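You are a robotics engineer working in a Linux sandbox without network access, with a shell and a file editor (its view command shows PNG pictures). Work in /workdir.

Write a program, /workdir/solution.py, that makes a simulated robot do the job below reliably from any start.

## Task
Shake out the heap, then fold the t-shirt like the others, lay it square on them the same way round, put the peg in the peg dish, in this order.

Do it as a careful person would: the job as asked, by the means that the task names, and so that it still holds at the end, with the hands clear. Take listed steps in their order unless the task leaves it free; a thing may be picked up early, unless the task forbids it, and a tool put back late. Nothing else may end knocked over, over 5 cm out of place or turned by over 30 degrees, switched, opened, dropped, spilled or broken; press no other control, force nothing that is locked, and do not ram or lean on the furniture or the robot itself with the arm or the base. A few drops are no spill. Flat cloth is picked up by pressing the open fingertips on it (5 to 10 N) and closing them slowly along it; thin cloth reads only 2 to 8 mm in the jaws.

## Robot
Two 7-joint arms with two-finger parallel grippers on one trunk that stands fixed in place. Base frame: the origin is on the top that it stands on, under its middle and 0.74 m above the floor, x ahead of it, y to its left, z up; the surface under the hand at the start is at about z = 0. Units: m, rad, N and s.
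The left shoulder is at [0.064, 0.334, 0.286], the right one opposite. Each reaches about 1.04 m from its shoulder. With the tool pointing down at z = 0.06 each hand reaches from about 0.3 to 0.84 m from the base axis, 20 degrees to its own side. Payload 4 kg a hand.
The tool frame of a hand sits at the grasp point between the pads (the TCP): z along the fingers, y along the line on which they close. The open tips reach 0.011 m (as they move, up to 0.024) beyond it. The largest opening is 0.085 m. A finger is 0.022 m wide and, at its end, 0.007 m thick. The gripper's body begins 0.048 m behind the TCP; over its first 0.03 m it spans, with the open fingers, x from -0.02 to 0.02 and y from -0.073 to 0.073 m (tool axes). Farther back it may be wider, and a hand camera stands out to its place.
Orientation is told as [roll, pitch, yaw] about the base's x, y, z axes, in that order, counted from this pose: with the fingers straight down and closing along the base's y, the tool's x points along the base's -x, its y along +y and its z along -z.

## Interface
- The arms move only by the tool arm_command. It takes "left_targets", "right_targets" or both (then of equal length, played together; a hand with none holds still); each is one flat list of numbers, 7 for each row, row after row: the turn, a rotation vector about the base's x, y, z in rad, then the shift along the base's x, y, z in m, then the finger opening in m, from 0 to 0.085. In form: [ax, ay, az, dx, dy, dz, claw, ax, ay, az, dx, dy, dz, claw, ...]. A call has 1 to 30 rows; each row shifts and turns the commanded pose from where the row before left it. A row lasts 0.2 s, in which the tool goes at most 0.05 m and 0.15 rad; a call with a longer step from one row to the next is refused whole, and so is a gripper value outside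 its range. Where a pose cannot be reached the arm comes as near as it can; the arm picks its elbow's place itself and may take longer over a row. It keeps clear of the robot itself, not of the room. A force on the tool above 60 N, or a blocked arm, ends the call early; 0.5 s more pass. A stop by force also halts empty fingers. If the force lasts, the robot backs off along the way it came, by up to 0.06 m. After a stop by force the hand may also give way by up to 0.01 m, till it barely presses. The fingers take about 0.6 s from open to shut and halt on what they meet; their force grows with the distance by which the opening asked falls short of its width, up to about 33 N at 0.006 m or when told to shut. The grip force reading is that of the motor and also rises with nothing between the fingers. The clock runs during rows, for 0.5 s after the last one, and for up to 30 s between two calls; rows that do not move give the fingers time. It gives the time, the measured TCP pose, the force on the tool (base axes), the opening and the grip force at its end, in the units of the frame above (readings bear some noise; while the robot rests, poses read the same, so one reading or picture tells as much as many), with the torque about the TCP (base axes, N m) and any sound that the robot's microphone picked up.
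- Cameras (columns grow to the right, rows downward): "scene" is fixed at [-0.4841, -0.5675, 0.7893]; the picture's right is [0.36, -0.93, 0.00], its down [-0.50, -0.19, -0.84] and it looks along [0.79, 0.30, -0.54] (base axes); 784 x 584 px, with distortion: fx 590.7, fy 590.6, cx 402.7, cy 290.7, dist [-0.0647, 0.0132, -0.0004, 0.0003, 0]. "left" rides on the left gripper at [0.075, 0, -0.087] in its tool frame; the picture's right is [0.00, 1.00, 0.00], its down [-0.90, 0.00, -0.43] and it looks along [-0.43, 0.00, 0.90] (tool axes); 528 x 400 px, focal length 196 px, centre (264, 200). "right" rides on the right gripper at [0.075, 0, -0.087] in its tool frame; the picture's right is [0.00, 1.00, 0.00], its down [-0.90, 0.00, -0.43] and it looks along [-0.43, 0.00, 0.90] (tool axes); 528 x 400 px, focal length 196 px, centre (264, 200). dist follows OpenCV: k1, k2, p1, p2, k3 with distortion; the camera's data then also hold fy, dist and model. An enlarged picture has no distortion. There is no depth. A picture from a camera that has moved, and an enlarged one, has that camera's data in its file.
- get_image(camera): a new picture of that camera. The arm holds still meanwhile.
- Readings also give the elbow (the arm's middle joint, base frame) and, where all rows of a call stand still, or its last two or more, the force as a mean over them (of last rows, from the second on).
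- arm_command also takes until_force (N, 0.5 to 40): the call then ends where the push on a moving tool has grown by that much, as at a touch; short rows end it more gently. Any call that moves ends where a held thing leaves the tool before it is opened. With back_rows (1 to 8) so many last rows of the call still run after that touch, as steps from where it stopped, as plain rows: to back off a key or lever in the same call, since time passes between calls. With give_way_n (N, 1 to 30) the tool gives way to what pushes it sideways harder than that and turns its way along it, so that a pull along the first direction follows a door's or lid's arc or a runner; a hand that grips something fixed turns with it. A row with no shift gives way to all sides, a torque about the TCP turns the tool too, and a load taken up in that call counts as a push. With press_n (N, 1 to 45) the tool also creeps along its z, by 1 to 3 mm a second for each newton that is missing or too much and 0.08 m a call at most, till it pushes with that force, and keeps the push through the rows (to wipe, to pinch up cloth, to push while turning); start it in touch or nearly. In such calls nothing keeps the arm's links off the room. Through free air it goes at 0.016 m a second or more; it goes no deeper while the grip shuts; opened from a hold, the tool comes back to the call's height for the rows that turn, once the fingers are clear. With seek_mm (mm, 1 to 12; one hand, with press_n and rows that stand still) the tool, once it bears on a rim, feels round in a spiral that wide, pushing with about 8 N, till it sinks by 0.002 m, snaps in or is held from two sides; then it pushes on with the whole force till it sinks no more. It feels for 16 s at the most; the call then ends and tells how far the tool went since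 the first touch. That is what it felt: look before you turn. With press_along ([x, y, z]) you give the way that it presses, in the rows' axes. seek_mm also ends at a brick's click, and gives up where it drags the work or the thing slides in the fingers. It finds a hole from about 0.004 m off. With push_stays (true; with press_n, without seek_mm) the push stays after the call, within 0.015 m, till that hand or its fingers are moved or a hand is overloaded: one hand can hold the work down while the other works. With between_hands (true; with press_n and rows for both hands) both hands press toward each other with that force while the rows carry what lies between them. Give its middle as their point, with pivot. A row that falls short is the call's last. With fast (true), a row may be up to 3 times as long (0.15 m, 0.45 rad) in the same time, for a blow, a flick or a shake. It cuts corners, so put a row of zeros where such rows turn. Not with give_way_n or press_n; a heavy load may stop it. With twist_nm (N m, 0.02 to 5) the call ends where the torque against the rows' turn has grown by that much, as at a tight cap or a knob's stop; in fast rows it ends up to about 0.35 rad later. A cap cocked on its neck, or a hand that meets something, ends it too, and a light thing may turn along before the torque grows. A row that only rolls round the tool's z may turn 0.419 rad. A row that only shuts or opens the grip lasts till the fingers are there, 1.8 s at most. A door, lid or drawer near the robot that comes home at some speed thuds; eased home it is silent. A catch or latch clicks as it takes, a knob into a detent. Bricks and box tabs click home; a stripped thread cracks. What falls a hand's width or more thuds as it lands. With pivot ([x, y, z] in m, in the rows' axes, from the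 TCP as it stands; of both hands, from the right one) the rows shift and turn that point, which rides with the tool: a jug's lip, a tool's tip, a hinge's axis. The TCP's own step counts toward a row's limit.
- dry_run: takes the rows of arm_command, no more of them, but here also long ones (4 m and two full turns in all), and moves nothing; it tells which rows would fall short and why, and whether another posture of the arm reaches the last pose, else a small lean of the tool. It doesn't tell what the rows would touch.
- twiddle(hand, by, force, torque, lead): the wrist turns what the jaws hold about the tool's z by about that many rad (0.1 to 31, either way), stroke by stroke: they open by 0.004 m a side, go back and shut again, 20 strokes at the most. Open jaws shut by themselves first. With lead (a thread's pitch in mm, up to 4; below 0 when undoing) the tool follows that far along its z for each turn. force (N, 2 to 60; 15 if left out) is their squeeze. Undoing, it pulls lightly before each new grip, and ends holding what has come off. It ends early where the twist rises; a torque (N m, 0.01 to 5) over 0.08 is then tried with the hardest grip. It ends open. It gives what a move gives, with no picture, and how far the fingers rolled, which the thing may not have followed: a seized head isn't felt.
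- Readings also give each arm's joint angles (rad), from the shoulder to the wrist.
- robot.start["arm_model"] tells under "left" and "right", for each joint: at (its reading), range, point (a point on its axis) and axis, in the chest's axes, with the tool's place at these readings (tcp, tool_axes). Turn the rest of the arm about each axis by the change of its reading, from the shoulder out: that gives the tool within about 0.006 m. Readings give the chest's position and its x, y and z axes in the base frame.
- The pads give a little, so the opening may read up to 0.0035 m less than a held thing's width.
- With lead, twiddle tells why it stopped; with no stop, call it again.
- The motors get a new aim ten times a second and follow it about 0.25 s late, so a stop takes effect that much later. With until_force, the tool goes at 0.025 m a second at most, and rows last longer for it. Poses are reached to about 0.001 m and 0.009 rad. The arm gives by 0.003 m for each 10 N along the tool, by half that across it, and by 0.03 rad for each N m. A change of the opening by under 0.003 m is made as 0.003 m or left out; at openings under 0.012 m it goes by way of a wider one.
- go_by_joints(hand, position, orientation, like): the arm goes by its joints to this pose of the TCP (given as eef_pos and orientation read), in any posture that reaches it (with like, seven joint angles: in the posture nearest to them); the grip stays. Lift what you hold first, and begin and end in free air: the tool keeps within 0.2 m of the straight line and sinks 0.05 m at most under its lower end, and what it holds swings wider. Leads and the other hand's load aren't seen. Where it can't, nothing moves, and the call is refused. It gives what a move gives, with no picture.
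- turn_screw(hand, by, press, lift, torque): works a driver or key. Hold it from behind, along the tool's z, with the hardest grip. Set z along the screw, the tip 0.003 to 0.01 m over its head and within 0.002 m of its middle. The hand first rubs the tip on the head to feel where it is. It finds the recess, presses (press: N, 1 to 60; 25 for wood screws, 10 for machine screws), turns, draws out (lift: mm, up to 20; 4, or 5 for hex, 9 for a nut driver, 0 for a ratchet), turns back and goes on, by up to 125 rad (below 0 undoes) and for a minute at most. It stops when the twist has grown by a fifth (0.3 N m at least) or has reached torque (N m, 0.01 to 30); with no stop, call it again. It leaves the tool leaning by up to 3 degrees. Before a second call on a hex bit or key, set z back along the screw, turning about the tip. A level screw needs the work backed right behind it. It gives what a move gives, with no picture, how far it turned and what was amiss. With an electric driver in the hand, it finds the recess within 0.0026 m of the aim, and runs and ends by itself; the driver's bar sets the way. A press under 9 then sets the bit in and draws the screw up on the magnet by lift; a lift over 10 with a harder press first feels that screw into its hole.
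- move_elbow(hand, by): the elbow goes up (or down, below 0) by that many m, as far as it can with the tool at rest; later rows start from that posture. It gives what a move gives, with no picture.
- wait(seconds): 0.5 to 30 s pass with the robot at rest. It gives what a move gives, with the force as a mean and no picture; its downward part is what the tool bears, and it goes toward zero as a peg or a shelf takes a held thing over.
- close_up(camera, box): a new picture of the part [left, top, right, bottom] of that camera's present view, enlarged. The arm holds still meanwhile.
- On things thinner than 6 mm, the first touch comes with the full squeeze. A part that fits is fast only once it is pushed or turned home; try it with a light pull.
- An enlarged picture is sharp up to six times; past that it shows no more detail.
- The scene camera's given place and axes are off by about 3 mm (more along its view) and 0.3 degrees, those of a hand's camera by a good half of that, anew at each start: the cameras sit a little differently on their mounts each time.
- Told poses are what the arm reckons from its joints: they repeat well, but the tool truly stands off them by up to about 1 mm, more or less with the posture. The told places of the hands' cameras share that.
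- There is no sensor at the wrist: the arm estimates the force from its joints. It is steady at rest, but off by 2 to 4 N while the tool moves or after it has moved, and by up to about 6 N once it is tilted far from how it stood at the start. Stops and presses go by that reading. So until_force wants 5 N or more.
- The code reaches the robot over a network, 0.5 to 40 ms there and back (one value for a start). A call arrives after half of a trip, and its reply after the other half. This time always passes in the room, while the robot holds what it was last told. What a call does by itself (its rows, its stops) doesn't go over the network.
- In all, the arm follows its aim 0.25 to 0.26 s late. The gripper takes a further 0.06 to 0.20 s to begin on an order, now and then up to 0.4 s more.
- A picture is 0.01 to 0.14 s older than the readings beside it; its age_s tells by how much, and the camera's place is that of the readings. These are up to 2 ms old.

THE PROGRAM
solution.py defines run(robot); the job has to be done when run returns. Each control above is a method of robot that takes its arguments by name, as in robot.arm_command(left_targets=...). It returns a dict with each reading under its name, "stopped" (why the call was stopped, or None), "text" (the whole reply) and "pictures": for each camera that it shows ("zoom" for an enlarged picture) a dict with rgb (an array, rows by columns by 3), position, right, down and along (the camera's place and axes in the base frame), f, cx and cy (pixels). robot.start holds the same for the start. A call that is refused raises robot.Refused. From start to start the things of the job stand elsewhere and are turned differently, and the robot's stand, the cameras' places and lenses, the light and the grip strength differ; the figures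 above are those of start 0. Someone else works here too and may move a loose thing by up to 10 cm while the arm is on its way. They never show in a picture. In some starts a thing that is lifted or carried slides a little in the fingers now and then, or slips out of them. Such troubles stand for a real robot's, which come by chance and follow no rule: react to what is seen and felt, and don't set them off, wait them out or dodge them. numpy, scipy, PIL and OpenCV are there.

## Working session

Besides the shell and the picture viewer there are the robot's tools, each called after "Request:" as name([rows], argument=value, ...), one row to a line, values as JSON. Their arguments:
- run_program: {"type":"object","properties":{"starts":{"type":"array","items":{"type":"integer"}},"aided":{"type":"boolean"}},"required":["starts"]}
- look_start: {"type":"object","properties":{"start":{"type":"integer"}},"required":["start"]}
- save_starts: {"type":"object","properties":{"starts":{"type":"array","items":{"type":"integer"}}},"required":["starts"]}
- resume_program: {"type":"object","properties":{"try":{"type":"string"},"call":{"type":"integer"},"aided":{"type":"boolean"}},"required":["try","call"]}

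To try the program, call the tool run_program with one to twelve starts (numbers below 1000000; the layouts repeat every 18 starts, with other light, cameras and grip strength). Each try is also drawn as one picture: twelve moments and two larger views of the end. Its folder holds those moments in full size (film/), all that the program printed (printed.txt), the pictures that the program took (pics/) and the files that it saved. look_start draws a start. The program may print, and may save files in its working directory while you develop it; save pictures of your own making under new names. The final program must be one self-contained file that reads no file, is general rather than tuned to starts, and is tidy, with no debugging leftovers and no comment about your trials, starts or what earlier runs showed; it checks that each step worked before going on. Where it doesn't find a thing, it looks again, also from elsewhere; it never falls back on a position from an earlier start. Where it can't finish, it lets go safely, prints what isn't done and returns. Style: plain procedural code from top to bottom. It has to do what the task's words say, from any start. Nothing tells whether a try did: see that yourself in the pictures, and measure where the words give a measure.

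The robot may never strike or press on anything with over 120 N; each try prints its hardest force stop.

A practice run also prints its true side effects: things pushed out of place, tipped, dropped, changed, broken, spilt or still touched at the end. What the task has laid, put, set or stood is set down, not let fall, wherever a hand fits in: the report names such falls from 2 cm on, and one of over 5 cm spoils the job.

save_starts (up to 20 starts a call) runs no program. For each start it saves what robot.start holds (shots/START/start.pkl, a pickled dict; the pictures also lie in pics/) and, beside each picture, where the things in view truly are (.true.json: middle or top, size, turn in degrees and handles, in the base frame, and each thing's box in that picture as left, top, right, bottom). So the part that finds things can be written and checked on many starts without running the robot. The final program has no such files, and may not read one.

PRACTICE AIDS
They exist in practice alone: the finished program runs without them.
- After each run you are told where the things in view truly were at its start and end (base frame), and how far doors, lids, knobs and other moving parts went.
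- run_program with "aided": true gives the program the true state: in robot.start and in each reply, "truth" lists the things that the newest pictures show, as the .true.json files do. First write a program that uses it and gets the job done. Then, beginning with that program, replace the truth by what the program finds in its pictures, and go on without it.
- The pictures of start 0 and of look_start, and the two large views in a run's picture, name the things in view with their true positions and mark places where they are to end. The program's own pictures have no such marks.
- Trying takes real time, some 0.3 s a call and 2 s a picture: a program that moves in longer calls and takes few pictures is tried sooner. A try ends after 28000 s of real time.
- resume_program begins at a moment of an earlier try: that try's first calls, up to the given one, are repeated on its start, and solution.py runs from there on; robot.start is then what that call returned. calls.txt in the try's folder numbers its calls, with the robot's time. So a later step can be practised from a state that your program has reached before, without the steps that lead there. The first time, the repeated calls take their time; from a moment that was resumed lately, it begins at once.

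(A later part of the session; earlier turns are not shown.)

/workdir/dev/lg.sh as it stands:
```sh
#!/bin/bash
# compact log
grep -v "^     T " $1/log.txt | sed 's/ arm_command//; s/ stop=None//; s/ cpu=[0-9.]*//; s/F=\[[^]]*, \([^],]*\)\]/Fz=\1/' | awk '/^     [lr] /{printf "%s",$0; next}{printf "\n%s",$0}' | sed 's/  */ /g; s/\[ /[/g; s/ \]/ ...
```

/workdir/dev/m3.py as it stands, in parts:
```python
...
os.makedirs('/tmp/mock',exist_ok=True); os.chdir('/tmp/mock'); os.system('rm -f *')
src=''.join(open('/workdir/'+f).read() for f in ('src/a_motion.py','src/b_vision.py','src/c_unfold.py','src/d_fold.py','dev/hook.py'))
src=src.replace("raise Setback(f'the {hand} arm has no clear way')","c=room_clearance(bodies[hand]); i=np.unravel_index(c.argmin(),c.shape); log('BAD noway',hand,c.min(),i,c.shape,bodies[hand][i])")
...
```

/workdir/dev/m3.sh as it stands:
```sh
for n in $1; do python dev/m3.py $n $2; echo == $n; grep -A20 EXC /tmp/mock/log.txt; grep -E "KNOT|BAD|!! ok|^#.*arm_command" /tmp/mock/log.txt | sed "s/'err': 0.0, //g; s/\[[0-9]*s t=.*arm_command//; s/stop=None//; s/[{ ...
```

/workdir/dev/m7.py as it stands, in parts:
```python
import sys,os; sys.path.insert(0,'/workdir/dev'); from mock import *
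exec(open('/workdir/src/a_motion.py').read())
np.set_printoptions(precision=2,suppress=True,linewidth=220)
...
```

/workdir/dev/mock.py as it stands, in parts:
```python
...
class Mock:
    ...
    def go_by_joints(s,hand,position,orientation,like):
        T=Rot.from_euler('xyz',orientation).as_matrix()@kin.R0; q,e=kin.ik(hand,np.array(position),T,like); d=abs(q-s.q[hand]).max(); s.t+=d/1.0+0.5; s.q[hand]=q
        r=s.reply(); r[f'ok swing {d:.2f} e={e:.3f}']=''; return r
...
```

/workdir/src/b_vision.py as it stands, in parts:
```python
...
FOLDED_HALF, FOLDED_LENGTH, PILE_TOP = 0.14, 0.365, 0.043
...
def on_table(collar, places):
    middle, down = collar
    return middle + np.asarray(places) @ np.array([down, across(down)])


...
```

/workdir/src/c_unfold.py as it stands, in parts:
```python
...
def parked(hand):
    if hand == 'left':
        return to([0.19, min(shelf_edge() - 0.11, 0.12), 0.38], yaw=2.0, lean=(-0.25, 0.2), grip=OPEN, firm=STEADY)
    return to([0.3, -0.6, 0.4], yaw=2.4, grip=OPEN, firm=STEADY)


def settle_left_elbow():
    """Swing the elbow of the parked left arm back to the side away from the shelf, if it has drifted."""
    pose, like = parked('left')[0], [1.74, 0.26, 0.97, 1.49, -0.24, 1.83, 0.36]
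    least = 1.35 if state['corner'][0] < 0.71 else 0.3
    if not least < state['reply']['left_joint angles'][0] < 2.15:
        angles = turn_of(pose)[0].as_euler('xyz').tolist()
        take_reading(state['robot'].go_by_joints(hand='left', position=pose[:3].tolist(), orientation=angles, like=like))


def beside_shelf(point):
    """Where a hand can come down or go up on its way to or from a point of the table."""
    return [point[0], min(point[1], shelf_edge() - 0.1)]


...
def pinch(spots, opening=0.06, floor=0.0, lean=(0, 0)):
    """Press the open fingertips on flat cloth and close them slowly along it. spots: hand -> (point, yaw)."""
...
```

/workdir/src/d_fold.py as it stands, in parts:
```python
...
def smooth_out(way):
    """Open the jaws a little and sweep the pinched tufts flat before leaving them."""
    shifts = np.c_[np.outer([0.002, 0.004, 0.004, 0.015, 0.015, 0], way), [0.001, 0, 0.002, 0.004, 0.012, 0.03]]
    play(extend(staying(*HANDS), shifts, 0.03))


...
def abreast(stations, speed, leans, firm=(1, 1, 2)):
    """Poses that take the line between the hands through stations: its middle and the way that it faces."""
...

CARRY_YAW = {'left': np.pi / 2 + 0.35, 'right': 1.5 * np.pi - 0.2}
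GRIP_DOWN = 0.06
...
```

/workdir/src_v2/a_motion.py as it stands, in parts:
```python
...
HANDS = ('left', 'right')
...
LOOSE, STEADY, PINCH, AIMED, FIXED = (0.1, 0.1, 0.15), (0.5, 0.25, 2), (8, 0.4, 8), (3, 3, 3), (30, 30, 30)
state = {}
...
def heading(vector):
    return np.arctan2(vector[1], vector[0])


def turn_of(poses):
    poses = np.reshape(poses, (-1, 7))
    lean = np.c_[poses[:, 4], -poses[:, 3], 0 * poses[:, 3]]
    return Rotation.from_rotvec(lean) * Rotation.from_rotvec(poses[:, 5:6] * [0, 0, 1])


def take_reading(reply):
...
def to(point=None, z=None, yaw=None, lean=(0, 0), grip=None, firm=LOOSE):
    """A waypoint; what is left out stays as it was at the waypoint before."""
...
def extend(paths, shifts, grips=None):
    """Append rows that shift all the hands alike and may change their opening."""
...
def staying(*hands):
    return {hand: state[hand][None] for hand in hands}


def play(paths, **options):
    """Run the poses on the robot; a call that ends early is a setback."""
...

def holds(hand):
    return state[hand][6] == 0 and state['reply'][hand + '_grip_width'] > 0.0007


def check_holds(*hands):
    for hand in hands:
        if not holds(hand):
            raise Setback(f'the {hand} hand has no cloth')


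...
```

```bash
cd /workdir && python - <<'E'
s=open('src/a_motion.py').read()
s=s.replace('''def holds(hand):''','''def take_posture(hand, waypoint, like):
    """Go to a waypoint by the joints, so that the elbow ends on a chosen side."""
    pose = waypoint[0]
    state[hand][5] = pose[5]
    angles = turn_of(pose)[0].as_euler('xyz').tolist()
    take_reading(state['robot'].go_by_joints(hand=hand, position=pose[:3].tolist(), orientation=angles, like=like))


def holds(hand):''')
open('src/a_motion.py','w').write(s)
s=open('src/c_unfold.py').read()
i,j=s.index("    pose, like = parked"),s.index("def beside_shelf")
s=s[:i]+'''    least = 1.35 if state['corner'][0] < 0.71 else 0.3
    if not least < state['reply']['left_joint angles'][0] < 2.15:
        take_posture('left', parked('left'), [1.74, 0.26, 0.97, 1.49, -0.24, 1.83, 0.36])


'''+s[j:]
open('src/c_unfold.py','w').write(s)
s=open('src/d_fold.py').read()
i=s.index('CARRY_YAW = ')
s=s[:i]+'''CARRY_YAW = {'left': np.pi / 2 + 0.3, 'right': 1.5 * np.pi - 0.3}
GRIP_DOWN = 0.06


def lift_folded(axis):
    """Take the folded shirt, which lies face down, by its shoulders and hem, and turn it to face the robot."""
    spots = {hand: (on_table(axis, [GRIP_DOWN, side * (FOLDED_HALF - 0.022)]), heading(axis[1]) + CARRY_YAW[hand])
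             for hand, side in zip(HANDS, (1, -1))}
    point, yaw = spots['right']
    take_posture('right', to(point, z=0.15, yaw=yaw, lean=(0.3, 0)), [0.25, 0.6, -0.85, 2.2, 1.2, 0.8, -2.1])
    pinch(spots, 0.07, lean=(0.3, 0))
    x, y = on_table(axis, [GRIP_DOWN, 0])
    stations = [(x - 0.01, y - 0.05, 0.16, -1.4), (x - 0.03, y - 0.1, 0.3, -1.0), (0.38, y - 0.15, 0.4, -0.4)]
    play(abreast(stations, 0.3, [(0.1, -0.3), (0.4, 0)]))
    check_holds(*HANDS)


def lay_on_pile(pile, goal):
    """Swing the hanging shirt back over the pile, let it down there and draw it forward to its place."""
    facing = heading(-pile[1])
    rear = pile[0][0] - np.interp(pile[0][1], [-0.65, -0.57], [0.09, 0.14])

    def stations(places):
        return [(*on_table(pile, [down, 0]), z, facing) for down, z in places]

    leans = [(-0.4, -0.95), (0.1, -0.1)]
    play(abreast([(0.33, pile[0][1] + 0.12, 0.4, 0)] + stations([(rear - 0.16, 0.4), (rear, 0.4)]), 0.3, leans))
    check_holds(*HANDS)
    swing = extend(staying(*HANDS), np.outer([0.08, 0.08, 0, -0.08, -0.08], np.r_[-pile[1], 0]))
    places = [(rear, 0.34), (rear - 0.03, 0.22), (rear - 0.09, 0.16)]
    fall = abreast(stations(places), 1, [state[hand][3:5] for hand in HANDS], AIMED)
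    play({hand: np.r_[swing[hand], fall[hand]] for hand in HANDS})
    play(abreast(stations([(goal, PILE_TOP + 0.036)]), 0.15, [(0, -0.6), (0, 0.2)]))
    smooth_out(-pile[1])
'''
open('src/d_fold.py','w').write(s)
E
bash dev/m3.sh "12 14 0 2 6" "lift_folded|lay_on_pile" "lift_folded|lay_on_pile|KNOT|BAD" 2>&1 | cut -c1-190
```

```text
== 12
KNOT r [ 0.33 -0.06 0.15 1.11 0. 3.3 ] [ 1.14 0.83 -0.61 2.44 1.57 1.55 -3.02]
KNOT r [ 0.33 -0.06 0.06 0.44 -0.06 2.85] [ 0.56 0.73 -0.78 2.26 1.47 0.91 -2.77]
KNOT r [ 0.33 -0.06 0.04 0.42 -0.04 2.84] [ 0.57 0.79 -0.74 2.28 1.57 0.9 -2.87]
KNOT l [ 0.56 -0.06 0.15 0.09 -0.53 1.04] [ 0.75 0.75 0.53 1.52 -1.08 0.93 2.38]
KNOT l [ 0.56 -0.06 0.06 0.07 -0.06 0.31] [ 0.94 1. 0.63 1.22 -0.63 1.02 2.57]
KNOT l [ 0.56 -0.06 0.04 0.05 -0.08 0.31] [ 0.91 1.03 0.59 1.22 -0.66 0.99 2.61]
#20 attempt>lift_folded>pinch rows=12 !! BAD dt=3.6 arm=0.108 left room 0.023, j6 0.956, lim 0.338, right room 0.069, j6 0.836, lim 0.006
#21 attempt>lift_folded>pinch rows=9 !! ok dt=2.3 arm=0.146 left room 0.024, j6 0.991, lim 0.437, right room 0.069, j6 0.889, lim 0.096
KNOT r [ 0.32 -0.13 0.16 0.47 -0.08 3.04] [ 0.34 0.33 -0.93 2.38 1.12 0.84 -2.22]
KNOT r [ 0.31 -0.23 0.3 0.61 -0.27 3.4 ] [ 0.11 -0.26 -0.82 2.28 0.56 0.96 -0.98]
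KNOT r [ 0.33 -0.32 0.4 0.51 -0.3 3.97] [ 0.33 -0.37 -0.19 2.03 0.47 1.21 0.2 ]
KNOT l [ 0.55 -0.09 0.16 0.07 -0.23 0.48] [ 0.97 0.85 0.68 1.19 -0.74 1.14 2.43]
KNOT l [ 0.51 -0.1 0.3 0.08 -0.33 0.88] [ 1.05 0.67 0.8 1.14 -0.75 1.34 1.97]
KNOT l [ 0.43 -0.11 0.4 0.02 -0.42 1.45] [ 1.23 0.49 0.94 1.15 -0.77 1.49 1.3 ]
#22 attempt>lift_folded rows=9 !! ok dt=3.2 arm=0.183 left room 0.03, j6 1.017, lim 0.457, right room 0.095, j6 0.861, lim 0.169
KNOT r [ 0.33 -0.65 0.4 0.29 -0.25 4.41] [ 0.77 -0.32 1.28 1.66 0.4 1.2 1.75]
KNOT r [ 0.25 -0.77 0.4 0.21 -0.22 4.41] [ 1.01 -0.51 1.63 1.39 0.55 1.4 1.97]
KNOT r [ 0.09 -0.77 0.4 -0.01 -0.13 4.39] [ 0.82 -0.52 1.65 1.32 0.61 1.66 2.21]
KNOT l [ 0.33 -0.42 0.4 -0.33 -0.93 1.86] [ 1.19 0.82 0.65 0.85 -1.41 1.27 0.71]
KNOT l [ 0.25 -0.54 0.4 -0.33 -1.02 1.87] [ 1.31 0.99 0.65 0.56 -1.45 1.06 0.5 ]
KNOT l [ 0.09 -0.54 0.4 -0.45 -0.93 1.87] [ 1.55 0.92 0.66 0.69 -1.4 1.04 0.37]
#23 attempt>lay_on_pile rows=12 !! ok dt=3.0 arm=0.143 left room 0.096, j6 1.049, lim 0.567, right room 0.124, j6 1.19, lim 0.37
KNOT r [ 0.09 -0.77 0.34 -0.02 -0.13 4.41] [ 0.72 -0.62 1.57 1.53 0.71 1.52 2.14]
KNOT r [ 0.12 -0.77 0.22 -0.02 -0.12 4.41] [ 0.85 -0.73 1.72 1.78 0.86 1.25 1.93]
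KNOT r [ 0.18 -0.77 0.16 -0.02 -0.12 4.41] [ 1.07 -0.8 1.86 1.84 0.97 1.14 1.72]
KNOT l [ 0.09 -0.54 0.34 -0.46 -0.93 1.87] [ 1.55 0.95 0.62 0.82 -1.47 0.97 0.53]
KNOT l [ 0.12 -0.54 0.22 -0.46 -0.92 1.87] [ 1.5 1.07 0.53 0.94 -1.61 0.91 0.81]
KNOT l [ 0.18 -0.54 0.16 -0.45 -0.92 1.87] [ 1.39 1.18 0.5 0.88 -1.67 0.93 0.93]
#24 attempt>lay_on_pile rows=9 !! BAD dt=2.9 arm=0.137 left err 0.009, room 0.064, j6 1.049, lim 0.7, right room 0.117, j6 1.118, lim 0.332
KNOT r [ 0.18 -0.77 0.08 -0.07 0.13 4.4 ] [ 1.22 -1.02 2.03 1.64 0.91 1.27 1.83]
KNOT l [ 0.18 -0.54 0.08 -0.53 -0.74 1.86] [ 1.42 1.53 1.32 0.52 -2.24 1.29 0.55]
#25 attempt>lay_on_pile rows=3 !! ok dt=1.1 arm=0.189 left room 0.119, j6 1.277, lim 0.671, right room 0.07, j6 1.134, lim 0.708
#26 attempt>lay_on_pile>smooth_out rows=7 !! ok dt=1.9 arm=0.205 left room 0.101, j6 1.247, lim 0.666, right room 0.068, j6 1.265, lim 0.673
== 14
KNOT r [ 0.37 -0.07 0.15 0.64 0.25 3.01] [ 0.33 0.43 -0.81 2.49 1.95 0.74 -2.96]
KNOT r [ 0.37 -0.07 0.06 0.49 -0.05 2.84] [ 0.53 0.72 -0.68 2.25 1.56 0.87 -2.76]
KNOT r [ 0.37 -0.07 0.04 0.51 -0.06 2.84] [ 0.57 0.81 -0.65 2.26 1.66 0.92 -2.88]
KNOT l [ 0.61 -0.07 0.15 0.07 -0.54 1.06] [ 0.7 0.86 0.55 1.33 -1.09 1.05 2.3 ]
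KNOT l [ 0.61 -0.07 0.06 0.05 -0.07 0.31] [ 0.86 1.1 0.65 0.99 -0.67 1.15 2.56]
KNOT l [ 0.61 -0.07 0.04 0.03 -0.08 0.31] [ 0.84 1.13 0.62 0.99 -0.69 1.12 2.59]
#20 attempt>lift_folded>pinch rows=11 !! BAD dt=3.5 arm=0.108 left room 0.024, j6 1.072, lim 0.449, right room 0.067, j6 0.616, lim 0.035
#21 attempt>lift_folded>pinch rows=9 !! ok dt=2.3 arm=0.155 left room 0.027, j6 1.124, lim 0.469, right room 0.067, j6 0.919, lim 0.097
KNOT r [ 0.36 -0.14 0.16 0.5 -0.09 3.04] [ 0.32 0.34 -0.79 2.35 1.2 0.78 -2.15]
KNOT r [ 0.36 -0.24 0.3 0.59 -0.24 3.4 ] [ 0.04 -0.2 -0.72 2.24 0.6 0.86 -0.87]
KNOT r [ 0.33 -0.33 0.4 0.49 -0.3 3.97] [ 0.25 -0.38 -0.2 2.02 0.43 1.19 0.29]
KNOT l [ 0.59 -0.1 0.16 0.06 -0.23 0.48] [ 0.88 0.95 0.68 0.98 -0.77 1.24 2.4 ]
KNOT l [ 0.56 -0.11 0.3 0.09 -0.33 0.89] [ 0.95 0.76 0.79 0.96 -0.79 1.4 1.95]
KNOT l [ 0.43 -0.11 0.4 -0.01 -0.4 1.45] [ 1.19 0.53 0.92 1.07 -0.79 1.56 1.26]
#22 attempt>lift_folded rows=9 !! ok dt=3.2 arm=0.187 left room 0.032, j6 1.145, lim 0.487, right room 0.093, j6 0.795, lim 0.19
KNOT r [ 0.33 -0.66 0.4 -0.04 -0.38 4.38] [0.09 0.14 0.86 1.53 0.21 1.28 1.96]
KNOT r [ 0.25 -0.78 0.4 0.04 -0.34 4.4 ] [-0.41 0.26 0.91 1.41 -0.15 1.23 2.56]
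KNOT r [ 0.09 -0.78 0.4 0.05 -0.38 4.41] [-0.61 0.09 1. 1.58 -0.14 1.13 2.89]
KNOT l [ 0.33 -0.42 0.4 -0.35 -0.94 1.86] [ 1.18 0.84 0.63 0.82 -1.42 1.26 0.7 ]
KNOT l [ 0.25 -0.54 0.4 -0.38 -1.07 1.87] [ 1.28 1.01 0.6 0.56 -1.51 1.04 0.55]
KNOT l [ 0.09 -0.54 0.4 -0.96 -1.01 1.87] [ 1.31 1.1 0.35 0.55 -1.72 1.2 0.51]
#23 attempt>lay_on_pile rows=12 !! ok dt=3.0 arm=0.159 left room 0.13, j6 1.054, lim 0.502, right room 0.151, j6 1.127, lim 0.174
KNOT r [ 0.09 -0.78 0.34 0.03 -0.4 4.41] [-0.55 0.07 1.04 1.79 -0.12 0.92 2.9 ]
KNOT r [ 0.12 -0.78 0.22 -0.06 -0.41 4.38] [-0.58 0.28 0.95 2.05 -0.27 0.53 2.91]
KNOT r [ 0.18 -0.78 0.16 -0.03 -0.38 4.38] [-0.63 0.43 0.78 2.08 -0.44 0.41 2.91]
KNOT l [ 0.09 -0.54 0.34 -0.97 -1.01 1.87] [ 1.3 1.17 0.34 0.59 -1.76 1.2 0.61]
KNOT l [ 0.12 -0.54 0.22 -0.96 -1.01 1.87] [ 1.25 1.35 0.31 0.58 -1.81 1.22 0.79]
KNOT l [ 0.18 -0.54 0.16 -0.89 -1.06 1.87] [ 1.17 1.47 0.31 0.48 -1.83 1.2 0.88]
#24 attempt>lay_on_pile rows=9 !! BAD dt=3.6 arm=0.159 left err 0.034, room 0.083, j6 1.206, lim -0.004, right room 0.154, j6 0.423, lim 0.14
KNOT r [ 0.22 -0.78 0.08 -0.06 -0.04 4.39] [-0.77 0.73 0.65 1.75 -0.5 0.81 2.89]
KNOT l [ 0.22 -0.54 0.08 -0.19 -0.68 1.85] [ 1.45 1.6 2.04 0.46 -2.53 1.26 0.29]
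#25 attempt>lay_on_pile rows=4 !! ok dt=1.3 arm=0.171 left room 0.133, j6 1.269, lim 0.035, right room 0.119, j6 0.455, lim 0.138
#26 attempt>lay_on_pile>smooth_out rows=7 !! ok dt=1.9 arm=0.171 left room 0.13, j6 1.219, lim 0.524, right room 0.119, j6 0.817, lim 0.163
#27 overview rows=8 !! BAD dt=3.9 arm=0.172 left err 0.004, room 0.132, j6 1.173, lim -0.002, right room 0.106, j6 0.981, lim 0.201
== 0
KNOT r [ 0.37 -0.07 0.15 0.04 1.33 2.82] [-0.95 1.65 -1.37 2.34 1.69 0.15 -1.73]
KNOT r [ 0.37 -0.07 0.06 0.17 0.05 2.84] [ 0.04 0.86 -1.11 2.12 1.29 0.9 -2.24]
KNOT r [ 0.37 -0.07 0.04 0.48 -0.06 2.84] [ 0.4 0.91 -0.89 2.24 1.66 1.09 -2.8 ]
KNOT l [ 0.61 -0.07 0.15 -0.02 -0.5 1.04] [ 0.51 0.87 0.2 1.16 -0.73 1.05 2.05]
KNOT l [ 0.61 -0.07 0.06 0.05 -0.06 0.31] [ 0.73 1.06 0.3 0.96 -0.32 1.09 2.38]
KNOT l [ 0.61 -0.07 0.04 -0.01 -0.08 0.31] [ 0.68 1.12 0.26 0.89 -0.35 1.14 2.41]
#19 attempt>lift_folded>pinch rows=15 !! BAD dt=5.2 arm=0.125 left room 0.018, j6 1.051, lim 0.537, right room 0.072, j6 -0.133, lim 0.101
#20 attempt>lift_folded>pinch rows=9 !! ok dt=2.3 arm=0.213 left room 0.024, j6 1.118, lim 0.641, right room 0.072, j6 0.582, lim 0.101
KNOT r [ 0.36 -0.14 0.16 0.49 -0.11 3.02] [ 0.69 0.27 -0.32 2.32 1.03 0.66 -1.98]
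KNOT r [ 0.36 -0.23 0.3 0.55 -0.17 3.4 ] [ 0.51 -0.19 -0.25 2.22 0.59 0.89 -0.83]
KNOT r [ 0.33 -0.33 0.4 0.52 -0.26 3.97] [ 0.63 -0.4 0.03 2.02 0.54 1.26 0.13]
KNOT l [ 0.6 -0.1 0.16 0.07 -0.21 0.48] [ 0.73 0.9 0.3 0.96 -0.41 1.15 2.24]
KNOT l [ 0.56 -0.1 0.3 0.12 -0.3 0.88] [ 0.81 0.69 0.4 0.96 -0.47 1.29 1.81]
KNOT l [ 0.43 -0.11 0.4 0.02 -0.37 1.45] [ 1.02 0.45 0.5 1.09 -0.51 1.43 1.13]
#21 attempt>lift_folded rows=9 !! ok dt=3.0 arm=0.227 left room 0.031, j6 1.127, lim 0.617, right room 0.098, j6 0.575, lim 0.217
KNOT r [ 0.33 -0.66 0.4 0.22 -0.21 4.4 ] [ 1.08 -0.52 1.29 1.58 0.66 1.44 1.51]
KNOT r [ 0.25 -0.78 0.4 0.15 -0.17 4.41] [ 1.13 -0.69 1.45 1.29 0.78 1.65 1.82]
KNOT r [ 0.09 -0.78 0.4 0.02 -0.03 4.39] [ 0.91 -0.73 1.44 1.2 0.79 1.9 2.08]
KNOT l [ 0.33 -0.42 0.4 -0.34 -0.92 1.86] [ 1.05 0.81 0.26 0.79 -1.11 1.15 0.63]
KNOT l [ 0.25 -0.54 0.4 -0.33 -1.04 1.87] [ 1.21 0.98 0.27 0.54 -1.13 0.95 0.47]
KNOT l [ 0.09 -0.54 0.4 -0.44 -0.95 1.86] [ 1.44 0.89 0.29 0.68 -1.08 0.9 0.33]
#22 attempt>lay_on_pile rows=12 !! ok dt=2.9 arm=0.141 left room 0.15, j6 0.914, lim 0.62, right room 0.112, j6 1.262, lim 0.133
KNOT r [ 0.09 -0.78 0.34 0.02 -0.03 4.41] [ 0.83 -0.84 1.39 1.41 0.87 1.78 2.02]
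KNOT r [ 0.12 -0.78 0.22 0.02 -0.02 4.41] [ 0.88 -0.98 1.51 1.67 0.98 1.54 1.85]
KNOT r [ 0.18 -0.78 0.16 0.01 -0.01 4.41] [ 1.05 -1.05 1.62 1.71 1.06 1.44 1.69]
KNOT l [ 0.09 -0.54 0.34 -0.45 -0.95 1.87] [ 1.43 0.91 0.24 0.82 -1.16 0.81 0.5 ]
KNOT l [ 0.12 -0.54 0.22 -0.45 -0.93 1.87] [ 1.34 1.04 0.12 0.93 -1.29 0.71 0.79]
KNOT l [ 0.18 -0.54 0.16 -0.44 -0.93 1.87] [ 1.25 1.16 0.09 0.86 -1.33 0.74 0.91]
#23 attempt>lay_on_pile rows=9 !! BAD dt=2.8 arm=0.138 left err 0.009, room 0.145, j6 0.914, lim 0.81, right room 0.107, j6 1.421, lim 0.133
KNOT r [ 0.27 -0.78 0.08 -0.04 0.25 4.41] [ 1.39 -1.25 1.81 1.39 1. 1.55 1.71]
KNOT l [ 0.27 -0.54 0.08 -0.05 -0.75 1.86] [ 1.5 1.39 1.08 0.69 -1.69 0.91 0.64]
#24 attempt>lay_on_pile rows=5 !! ok dt=1.5 arm=0.180 left room 0.134, j6 0.91, lim 0.815, right room 0.033, j6 1.428, lim 0.492
#25 attempt>lay_on_pile>smooth_out rows=7 !! ok dt=1.9 arm=0.180 left room 0.132, j6 0.91, lim 0.805, right room 0.031, j6 1.548, lim 0.402
== 2
KNOT r [ 0.37 -0.01 0.15 1.46 0.27 3.71] [ 1.27 1.17 -0.31 2.38 1.86 1.89 -3.03]
KNOT r [ 0.37 -0.01 0.06 0.62 -0.12 2.85] [ 0.73 0.85 -0.7 2.07 1.51 1.12 -2.77]
KNOT r [ 0.37 -0.01 0.04 0.57 -0.08 2.84] [ 0.69 0.89 -0.69 2.08 1.57 1.06 -2.81]
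KNOT l [ 0.61 -0.01 0.15 -0.1 -0.54 0.92] [ 0.41 0.88 0.23 1.19 -0.81 1.18 2.32]
KNOT l [ 0.61 -0.01 0.06 -0.03 -0.1 0.3 ] [ 0.64 1.03 0.33 1.04 -0.43 1.13 2.57]
KNOT l [ 0.61 -0.01 0.04 -0.11 -0.13 0.3 ] [ 0.59 1.1 0.3 0.96 -0.46 1.18 2.59]
#19 attempt>lift_folded>pinch rows=14 !! BAD dt=3.9 arm=0.115 left room 0.022, j6 1.128, lim 0.458, right room 0.065, j6 0.87, lim -0.002
#20 attempt>lift_folded>pinch rows=9 !! ok dt=2.3 arm=0.215 left room 0.04, j6 1.163, lim 0.458, right room 0.065, j6 1.055, lim 0.179
KNOT r [ 0.36 -0.08 0.16 0.53 -0.07 3.04] [ 0.41 0.47 -0.88 2.21 1.22 0.96 -2.24]
KNOT r [ 0.36 -0.17 0.3 0.59 -0.22 3.4 ] [-0.01 -0.03 -1.04 2.13 0.72 1.02 -1.16]
KNOT r [ 0.33 -0.27 0.4 0.5 -0.43 3.97] [ 0.05 -0.26 -0.68 1.95 0.51 1.32 0. ]
KNOT l [ 0.6 -0.04 0.16 0.02 -0.23 0.48] [ 0.67 0.85 0.35 1.08 -0.5 1.16 2.4 ]
KNOT l [ 0.56 -0.05 0.3 0.08 -0.32 0.89] [ 0.76 0.63 0.46 1.09 -0.55 1.3 1.96]
KNOT l [ 0.43 -0.05 0.4 -0.03 -0.43 1.45] [ 0.95 0.37 0.56 1.24 -0.59 1.45 1.29]
#21 attempt>lift_folded rows=9 !! ok dt=3.0 arm=0.227 left room 0.044, j6 1.153, lim 0.48, right room 0.091, j6 0.976, lim 0.25
KNOT r [ 0.33 -0.6 0.4 0.01 -0.31 4.39] [-0.12 0.02 0.46 1.59 0.25 1.36 1.8 ]
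KNOT r [ 0.28 -0.72 0.4 0.07 -0.25 4.4 ] [-0.44 0.17 0.65 1.44 -0.04 1.31 2.34]
KNOT r [ 0.12 -0.72 0.4 0.02 -0.2 4.4 ] [-0.65 0.06 0.79 1.53 -0.04 1.37 2.69]
KNOT l [ 0.33 -0.36 0.4 -0.37 -0.91 1.86] [ 1.04 0.7 0.33 1.02 -1.19 1.2 0.77]
KNOT l [ 0.28 -0.48 0.4 -0.39 -1.01 1.87] [ 1.15 0.88 0.3 0.75 -1.25 1.05 0.63]
KNOT l [ 0.12 -0.48 0.4 -0.71 -0.89 1.87] [ 1.27 0.86 0.21 0.81 -1.3 1.13 0.49]
#22 attempt>lay_on_pile rows=12 !! ok dt=3.2 arm=0.136 left room 0.179, j6 1.06, lim 0.608, right room 0.138, j6 1.287, lim 0.344
KNOT r [ 0.12 -0.72 0.34 0.02 -0.2 4.41] [-0.62 0.05 0.85 1.74 -0.05 1.17 2.75]
KNOT r [ 0.15 -0.72 0.22 0.01 -0.19 4.41] [-0.65 0.23 0.8 2. -0.2 0.8 2.82]
KNOT r [ 0.21 -0.72 0.16 0.02 -0.2 4.41] [-0.63 0.37 0.7 2.05 -0.35 0.63 2.8 ]
KNOT l [ 0.12 -0.48 0.34 -0.71 -0.89 1.87] [ 1.26 0.91 0.19 0.9 -1.36 1.09 0.64]
KNOT l [ 0.15 -0.48 0.22 -0.71 -0.88 1.87] [ 1.2 1.07 0.14 0.96 -1.44 1.05 0.87]
KNOT l [ 0.21 -0.48 0.16 -0.7 -0.89 1.87] [ 1.12 1.21 0.14 0.84 -1.44 1.1 0.93]
#23 attempt>lay_on_pile rows=9 !! BAD dt=3.2 arm=0.136 left err 0.012, room 0.139, j6 1.145, lim 0.488, right room 0.135, j6 0.638, lim 0.231
KNOT r [ 0.27 -0.72 0.08 0.03 0.05 4.42] [-0.75 0.67 0.53 1.83 -0.51 0.81 2.84]
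KNOT l [ 0.27 -0.48 0.08 -0.13 -0.58 1.86] [ 1.5 1.45 1.49 0.71 -1.94 1.29 0.55]
#24 attempt>lay_on_pile rows=4 !! ok dt=1.3 arm=0.198 left room 0.14, j6 1.294, lim 0.531, right room 0.1, j6 0.651, lim 0.209
#25 attempt>lay_on_pile>smooth_out rows=7 !! ok dt=1.9 arm=0.198 left room 0.137, j6 1.294, lim 0.7, right room 0.1, j6 0.824, lim 0.211
== 6
KNOT r [0.37 0.04 0.15 1.49 0.65 3.98] [ 1.29 1.31 -0.19 2.35 2.1 2.08 -3.04]
KNOT r [ 0.37 0.04 0.06 0.71 -0.14 2.86] [ 0.85 0.95 -0.7 1.91 1.49 1.27 -2.76]
KNOT r [ 0.37 0.04 0.04 0.65 -0.11 2.84] [ 0.81 0.98 -0.7 1.92 1.53 1.21 -2.79]
KNOT l [ 0.61 0.04 0.15 -0.19 -0.6 0.89] [ 0.29 0.92 0.24 1.16 -0.85 1.33 2.44]
KNOT l [ 0.61 0.04 0.06 0.03 -0.08 0.3 ] [ 0.64 0.95 0.39 1.23 -0.46 0.99 2.68]
KNOT l [ 0.61 0.04 0.04 -0.05 -0.11 0.3 ] [ 0.59 1.02 0.36 1.15 -0.49 1.05 2.7 ]
#19 attempt>lift_folded>pinch rows=16 !! BAD dt=4.4 arm=0.088 left room 0.012, j6 0.981, lim 0.352, right err 0.003, room 0.062, j6 0.869, lim -0.004
#20 attempt>lift_folded>pinch rows=9 !! ok dt=2.3 arm=0.200 left room 0.06, j6 1.018, lim 0.352, right room 0.062, j6 1.223, lim 0.217
KNOT r [ 0.36 -0.03 0.16 0.37 -0.08 3.02] [ 0.33 0.63 -1.05 1.98 1.08 1.12 -2.06]
KNOT r [ 0.36 -0.12 0.3 0.37 -0.15 3.41] [-0.22 0.32 -1.47 1.91 0.75 1.32 -1.22]
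KNOT r [ 0.33 -0.22 0.4 0.4 -0.43 3.98] [-0.53 0.3 -1.89 1.79 0.75 1.81 -0.53]
KNOT l [ 0.6 0.01 0.16 0.03 -0.24 0.48] [ 0.61 0.79 0.36 1.22 -0.53 1.11 2.52]
KNOT l [ 0.56 0.01 0.3 0.02 -0.39 0.9 ] [ 0.63 0.58 0.43 1.19 -0.62 1.33 2.1 ]
KNOT l [ 0.43 0. 0.4 -0.08 -0.48 1.46] [ 0.82 0.31 0.53 1.34 -0.64 1.48 1.42]
#21 attempt>lift_folded rows=9 !! ok dt=2.4 arm=0.203 left room 0.063, j6 1.037, lim 0.372, right room 0.088, j6 1.133, lim 0.16
KNOT r [ 0.33 -0.55 0.4 0.05 0.73 3.19] [-1.39 1.35 -2.43 1.25 0.65 2.18 -0.57]
KNOT r [ 0.3 -0.67 0.4 1.24 -0.6 3.57] [-1.79 1.66 -3.03 2.49 1.67 1.82 0.03]
KNOT r [ 0.14 -0.67 0.4 0.45 -0.84 4.24] [-2.07 1.18 -3. 2.32 1.22 2.18 0.72]
KNOT l [ 0.33 -0.31 0.4 -0.38 -0.92 1.86] [ 1. 0.59 0.31 1.21 -1.21 1.21 0.9 ]
KNOT l [ 0.3 -0.43 0.4 -0.34 -1.01 1.87] [ 1.13 0.75 0.29 0.99 -1.26 1.02 0.79]
KNOT l [ 0.14 -0.43 0.4 -0.46 -0.93 1.87] [ 1.36 0.63 0.28 1.17 -1.22 0.91 0.67]
#22 attempt>lay_on_pile rows=17 !! ok dt=4.2 arm=0.165 left room 0.192, j6 0.926, lim 0.582, right room 0.019, j6 1.288, lim -0.002
KNOT r [ 0.14 -0.67 0.34 0.45 -0.76 4.41] [-2.41 1.25 -2.7 2.38 1.33 1.72 1.1 ]
KNOT r [ 0.17 -0.67 0.22 0.34 -0.49 4.41] [-2.23 1.36 -2.36 2.4 1.4 1.71 1.02]
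KNOT r [ 0.23 -0.67 0.16 0.3 -0.42 4.42] [-2.01 1.41 -2.11 2.4 1.57 1.7 0.88]
KNOT l [ 0.14 -0.43 0.34 -0.46 -0.93 1.87] [ 1.33 0.68 0.23 1.28 -1.33 0.85 0.86]
KNOT l [ 0.17 -0.43 0.22 -0.46 -0.92 1.87] [ 1.24 0.85 0.15 1.36 -1.51 0.81 1.17]
KNOT l [ 0.23 -0.43 0.16 -0.45 -0.92 1.87] [ 1.14 0.98 0.15 1.28 -1.54 0.87 1.28]
#23 attempt>lay_on_pile rows=9 !! ok dt=2.4 arm=0.142 left room 0.185, j6 0.814, lim 0.821, right room 0.057, j6 1.528, lim 0.092
KNOT r [ 0.28 -0.67 0.08 0.21 0.21 4.39] [-1.88 1.63 -1.9 1.85 1.32 1.69 1.23]
KNOT l [ 0.28 -0.43 0.08 -0.08 -0.75 1.87] [ 1.32 1.04 0.32 1.26 -1.41 0.57 1.18]
#24 attempt>lay_on_pile rows=4 !! ok dt=1.3 arm=0.209 left room 0.126, j6 0.573, lim 1.168, right room 0.033, j6 1.659, lim 0.141
#25 attempt>lay_on_pile>smooth_out rows=7 !! ok dt=1.9 arm=0.230 left room 0.123, j6 0.573, lim 1.156, right room 0.021, j6 1.69, lim 0.321
```

```bash
cd /workdir && for r in 010_start20 010_start23 010_start25 010_start27 011_start23; do echo $r; bash dev/lg.sh runs/$r "overview rows" | sed 's/o=\[[^]]*\]//g; s/Fz=[^ ]*//g; s/w=[^ ]*//g; s/f=[^ ]*//g; s/\[[0-9]*s t/[t/; s/advance>look>//' | cut -c1-200; done
```

```text
010_start20
#2 [t=3.9] overview rows=5 l [0.19 0.119 0.381]     q=[0.85 0. 0. 1.66 -0.13 1.71 0.3] r [0.33 -0.097 0.499]     q=[0.72 0.06 -0.09 1.18 0.12 1.79 -0.79]
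#5 [t=4.9] advance>take_heap>overview rows=2 l [0.19 0.117 0.38]     q=[0.83 -0.05 0.01 1.7 -0.15 1.65 0.32] r [0.331 -0.097 0.5]     q=[0.71 0.06 -0.08 1.18 0.1 1.79 -0.77]
#22 [t=59.3] overview rows=7 l [0.19 0.118 0.38]     q=[1. 0.09 0.09 1.59 -0.08 1.81 0.23] r [0.33 -0.098 0.499]     q=[0.57 0.07 -0.25 1.18 0.12 1.79 -0.78]
#30 [t=81.4] overview rows=6 l [0.19 0.119 0.38]     q=[0.82 0.14 -0.2 1.55 -0.01 1.85 0.12] r [0.33 -0.097 0.5]     q=[2.54 0.03 1.87 1.26 0.03 1.73 -0.66]
#43 [t=121.8] overview rows=7 l [0.19 0.118 0.38]     q=[1. 0.12 0.07 1.57 -0.07 1.84 0.22] r [0.33 -0.097 0.5]     q=[2.94 -0.22 1.84 1.15 0.34 1.91 -0.96]
#62 [t=185.6] look>overview rows=7 l [0.19 0.118 0.38]     q=[1.02 0.08 0.14 1.6 -0.11 1.79 0.26] r [0.331 -0.098 0.5]     q=[0.59 0.07 -0.23 1.18 0.13 1.79 -0.78]
010_start23
#2 [t=4.6] overview rows=5 l [0.191 0.117 0.38]     q=[0.9 0.02 0.04 1.64 -0.12 1.72 0.28] r [0.33 -0.096 0.499]     q=[1.03 0.05 0.25 1.2 0.1 1.78 -0.77]
#5 [t=6.4] advance>take_heap>overview rows=2 l [0.189 0.119 0.38]     q=[0.89 -0.04 0.04 1.69 -0.14 1.66 0.29] r [0.33 -0.097 0.5]     q=[1.03 0.06 0.26 1.19 0.09 1.8 -0.75]
#22 [t=54.4] overview rows=7 l [0.19 0.117 0.381]     q=[1.04 0.09 0.13 1.59 -0.09 1.81 0.25] r [0.33 -0.098 0.5]     q=[0.6 0.06 -0.21 1.18 0.11 1.78 -0.78]
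#30 [t=80.6] overview rows=6 l [0.19 0.118 0.381]     q=[0.79 0.09 -0.2 1.58 -0.02 1.8 0.14] r [0.33 -0.098 0.5]     q=[1. 0.05 0.24 1.2 0.07 1.78 -0.72]
#38 [t=99.5] overview rows=6 l [0.19 0.118 0.381]     q=[0.96 0.1 0.09 1.59 -0.12 1.82 0.27] r [0.33 -0.098 0.5]     q=[0.67 0.06 -0.14 1.18 0.11 1.79 -0.77]
#46 [t=118.4] overview rows=7 l [0.19 0.118 0.38]     q=[0.83 -0.32 -0.02 1.91 -0.14 1.35 0.3] r [0.329 -0.096 0.499]     q=[0.47 0.07 -0.36 1.18 0.13 1.78 -0.8]
#54 [t=141.7] overview rows=7 l [0.19 0.117 0.38]     q=[1. 0.1 0.12 1.58 -0.11 1.82 0.26] r [0.331 -0.098 0.499]     q=[0.64 0.07 -0.16 1.18 0.11 1.79 -0.78]
#62 [t=161.3] overview rows=7 l [0.19 0.119 0.38]     q=[0.96 0.08 0.11 1.6 -0.13 1.8 0.3] r [0.33 -0.097 0.5]     q=[0.65 0.07 -0.16 1.18 0.11 1.8 -0.78]
#70 [t=180.9] look>overview rows=7 l [0.191 0.117 0.38]     q=[0.95 0.09 0.11 1.6 -0.14 1.8 0.31] r [0.331 -0.098 0.5]     q=[0.63 0.07 -0.17 1.18 0.1 1.79 -0.77]
010_start25
#2 [t=4.5] overview rows=5 l [0.19 0.065 0.38]     q=[1.2 0.11 0.27 1.55 -0.16 1.72 0.22] r [0.329 -0.149 0.5]     q=[0.36 -0.02 -0.29 1.26 0.08 1.78 -0.64]
#5 [t=6.3] advance>take_heap>overview rows=2 l [0.19 0.067 0.38]     q=[1.24 0.08 0.25 1.57 -0.11 1.69 0.16] r [0.33 -0.149 0.5]     q=[0.36 -0.02 -0.29 1.26 0.07 1.78 -0.63]
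#22 [t=57.6] overview rows=7 l [0.191 0.066 0.381]     q=[1.16 0.14 0.19 1.52 -0.12 1.76 0.18] r [0.331 -0.148 0.499]     q=[0.43 -0.02 -0.22 1.27 0.08 1.77 -0.64]
#30 [t=78.9] overview rows=7 l [0.191 0.065 0.38]     q=[1.13 0.09 0.24 1.56 -0.2 1.7 0.26] r [0.331 -0.15 0.499]     q=[2.57 0.12 2.15 1.3 -0.05 1.77 -0.43]
#38 [t=103.6] overview rows=7 l [0.189 0.066 0.381]     q=[1.11 0.22 0.1 1.44 -0.1 1.86 0.14] r [0.329 -0.149 0.499]     q=[1.62 -0.11 0.82 1.32 0.18 1.75 -0.74]
#46 [t=127.7] overview rows=6 l [0.189 0.066 0.381]     q=[1.09 0.17 0.09 1.48 -0.1 1.79 0.14] r [0.33 -0.149 0.5]     q=[1.1 -0.04 0.44 1.28 0.08 1.78 -0.64]
#54 [t=151.0] overview rows=6 l [0.19 0.066 0.38]     q=[1.11 0.17 0.05 1.48 -0.05 1.78 0.09] r [0.33 -0.149 0.501]     q=[0.5 -0.02 -0.16 1.26 0.08 1.78 -0.64]
#62 [t=173.3] look>overview rows=7 l [0.19 0.066 0.38]     q=[0.95 -0.16 -0.08 1.78 -0.08 1.36 0.13] r [0.33 -0.149 0.499]     q=[0.26 -0.02 -0.39 1.26 0.08 1.77 -0.63]
010_start27
#2 [t=5.3] overview rows=5 l [0.19 0.068 0.38]     q=[1.56 -0.04 0.65 1.68 -0.19 1.56 0.26] r [0.33 -0.147 0.5]     q=[0.03 -0.02 -0.6 1.26 0.05 1.76 -0.62]
#5 [t=7.0] advance>take_heap>overview rows=2 l [0.19 0.069 0.38]     q=[1.62 -0.07 0.54 1.68 -0.03 1.53 0.08] r [0.33 -0.147 0.5]     q=[0.03 -0.01 -0.61 1.26 0.06 1.77 -0.62]
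#22 [t=56.7] overview rows=7 l [0.191 0.068 0.38]     q=[1.17 0.01 0.01 1.62 0.05 1.6 -0.01] r [0.33 -0.147 0.5]     q=[0.44 -0.02 -0.22 1.27 0.08 1.76 -0.64]
#35 [t=98.9] overview rows=7 l [0.19 0.067 0.38]     q=[1.26 0.09 0.18 1.55 -0.02 1.7 0.06] r [0.33 -0.148 0.5]     q=[2.34 0.25 2.14 1.33 -0.2 1.77 -0.26]
#43 [t=118.3] overview rows=7 l [0.19 0.068 0.38]     q=[1.16 -0.04 0.08 1.67 -0.02 1.53 0.07] r [0.33 -0.146 0.499]     q=[2.33 0.22 2.07 1.31 -0.17 1.78 -0.3]
#54 [t=145.6] overview rows=4 l [0.19 0.068 0.38]     q=[1.28 -0.19 0.19 1.81 -0.02 1.34 0.06] r [0.329 -0.147 0.501]     q=[0.95 -0.03 0.27 1.28 0.08 1.78 -0.64]
#65 [t=173.3] look>overview rows=4 l [0.19 0.069 0.38]     q=[1.19 -0.2 0.15 1.82 -0.07 1.33 0.12] r [0.33 -0.148 0.5]     q=[0.83 -0.03 0.16 1.27 0.08 1.78 -0.64]
011_start23
#49 [t=120.2] overview rows=2 l [0.19 0.119 0.38]     q=[0.83 -0.27 -0.08 1.86 -0.08 1.4 0.24] r [0.33 -0.097 0.5]     q=[0.47 0.08 -0.36 1.17 0.13 1.8 -0.79]
#59 [t=143.3] look>overview rows=5 l [0.19 0.118 0.38]     q=[0.13 -0.12 -0.74 1.7 -0.08 1.6 0.28] r [0.331 -0.098 0.5]     q=[0.83 0.06 0.05 1.18 0.08 1.8 -0.74]
```

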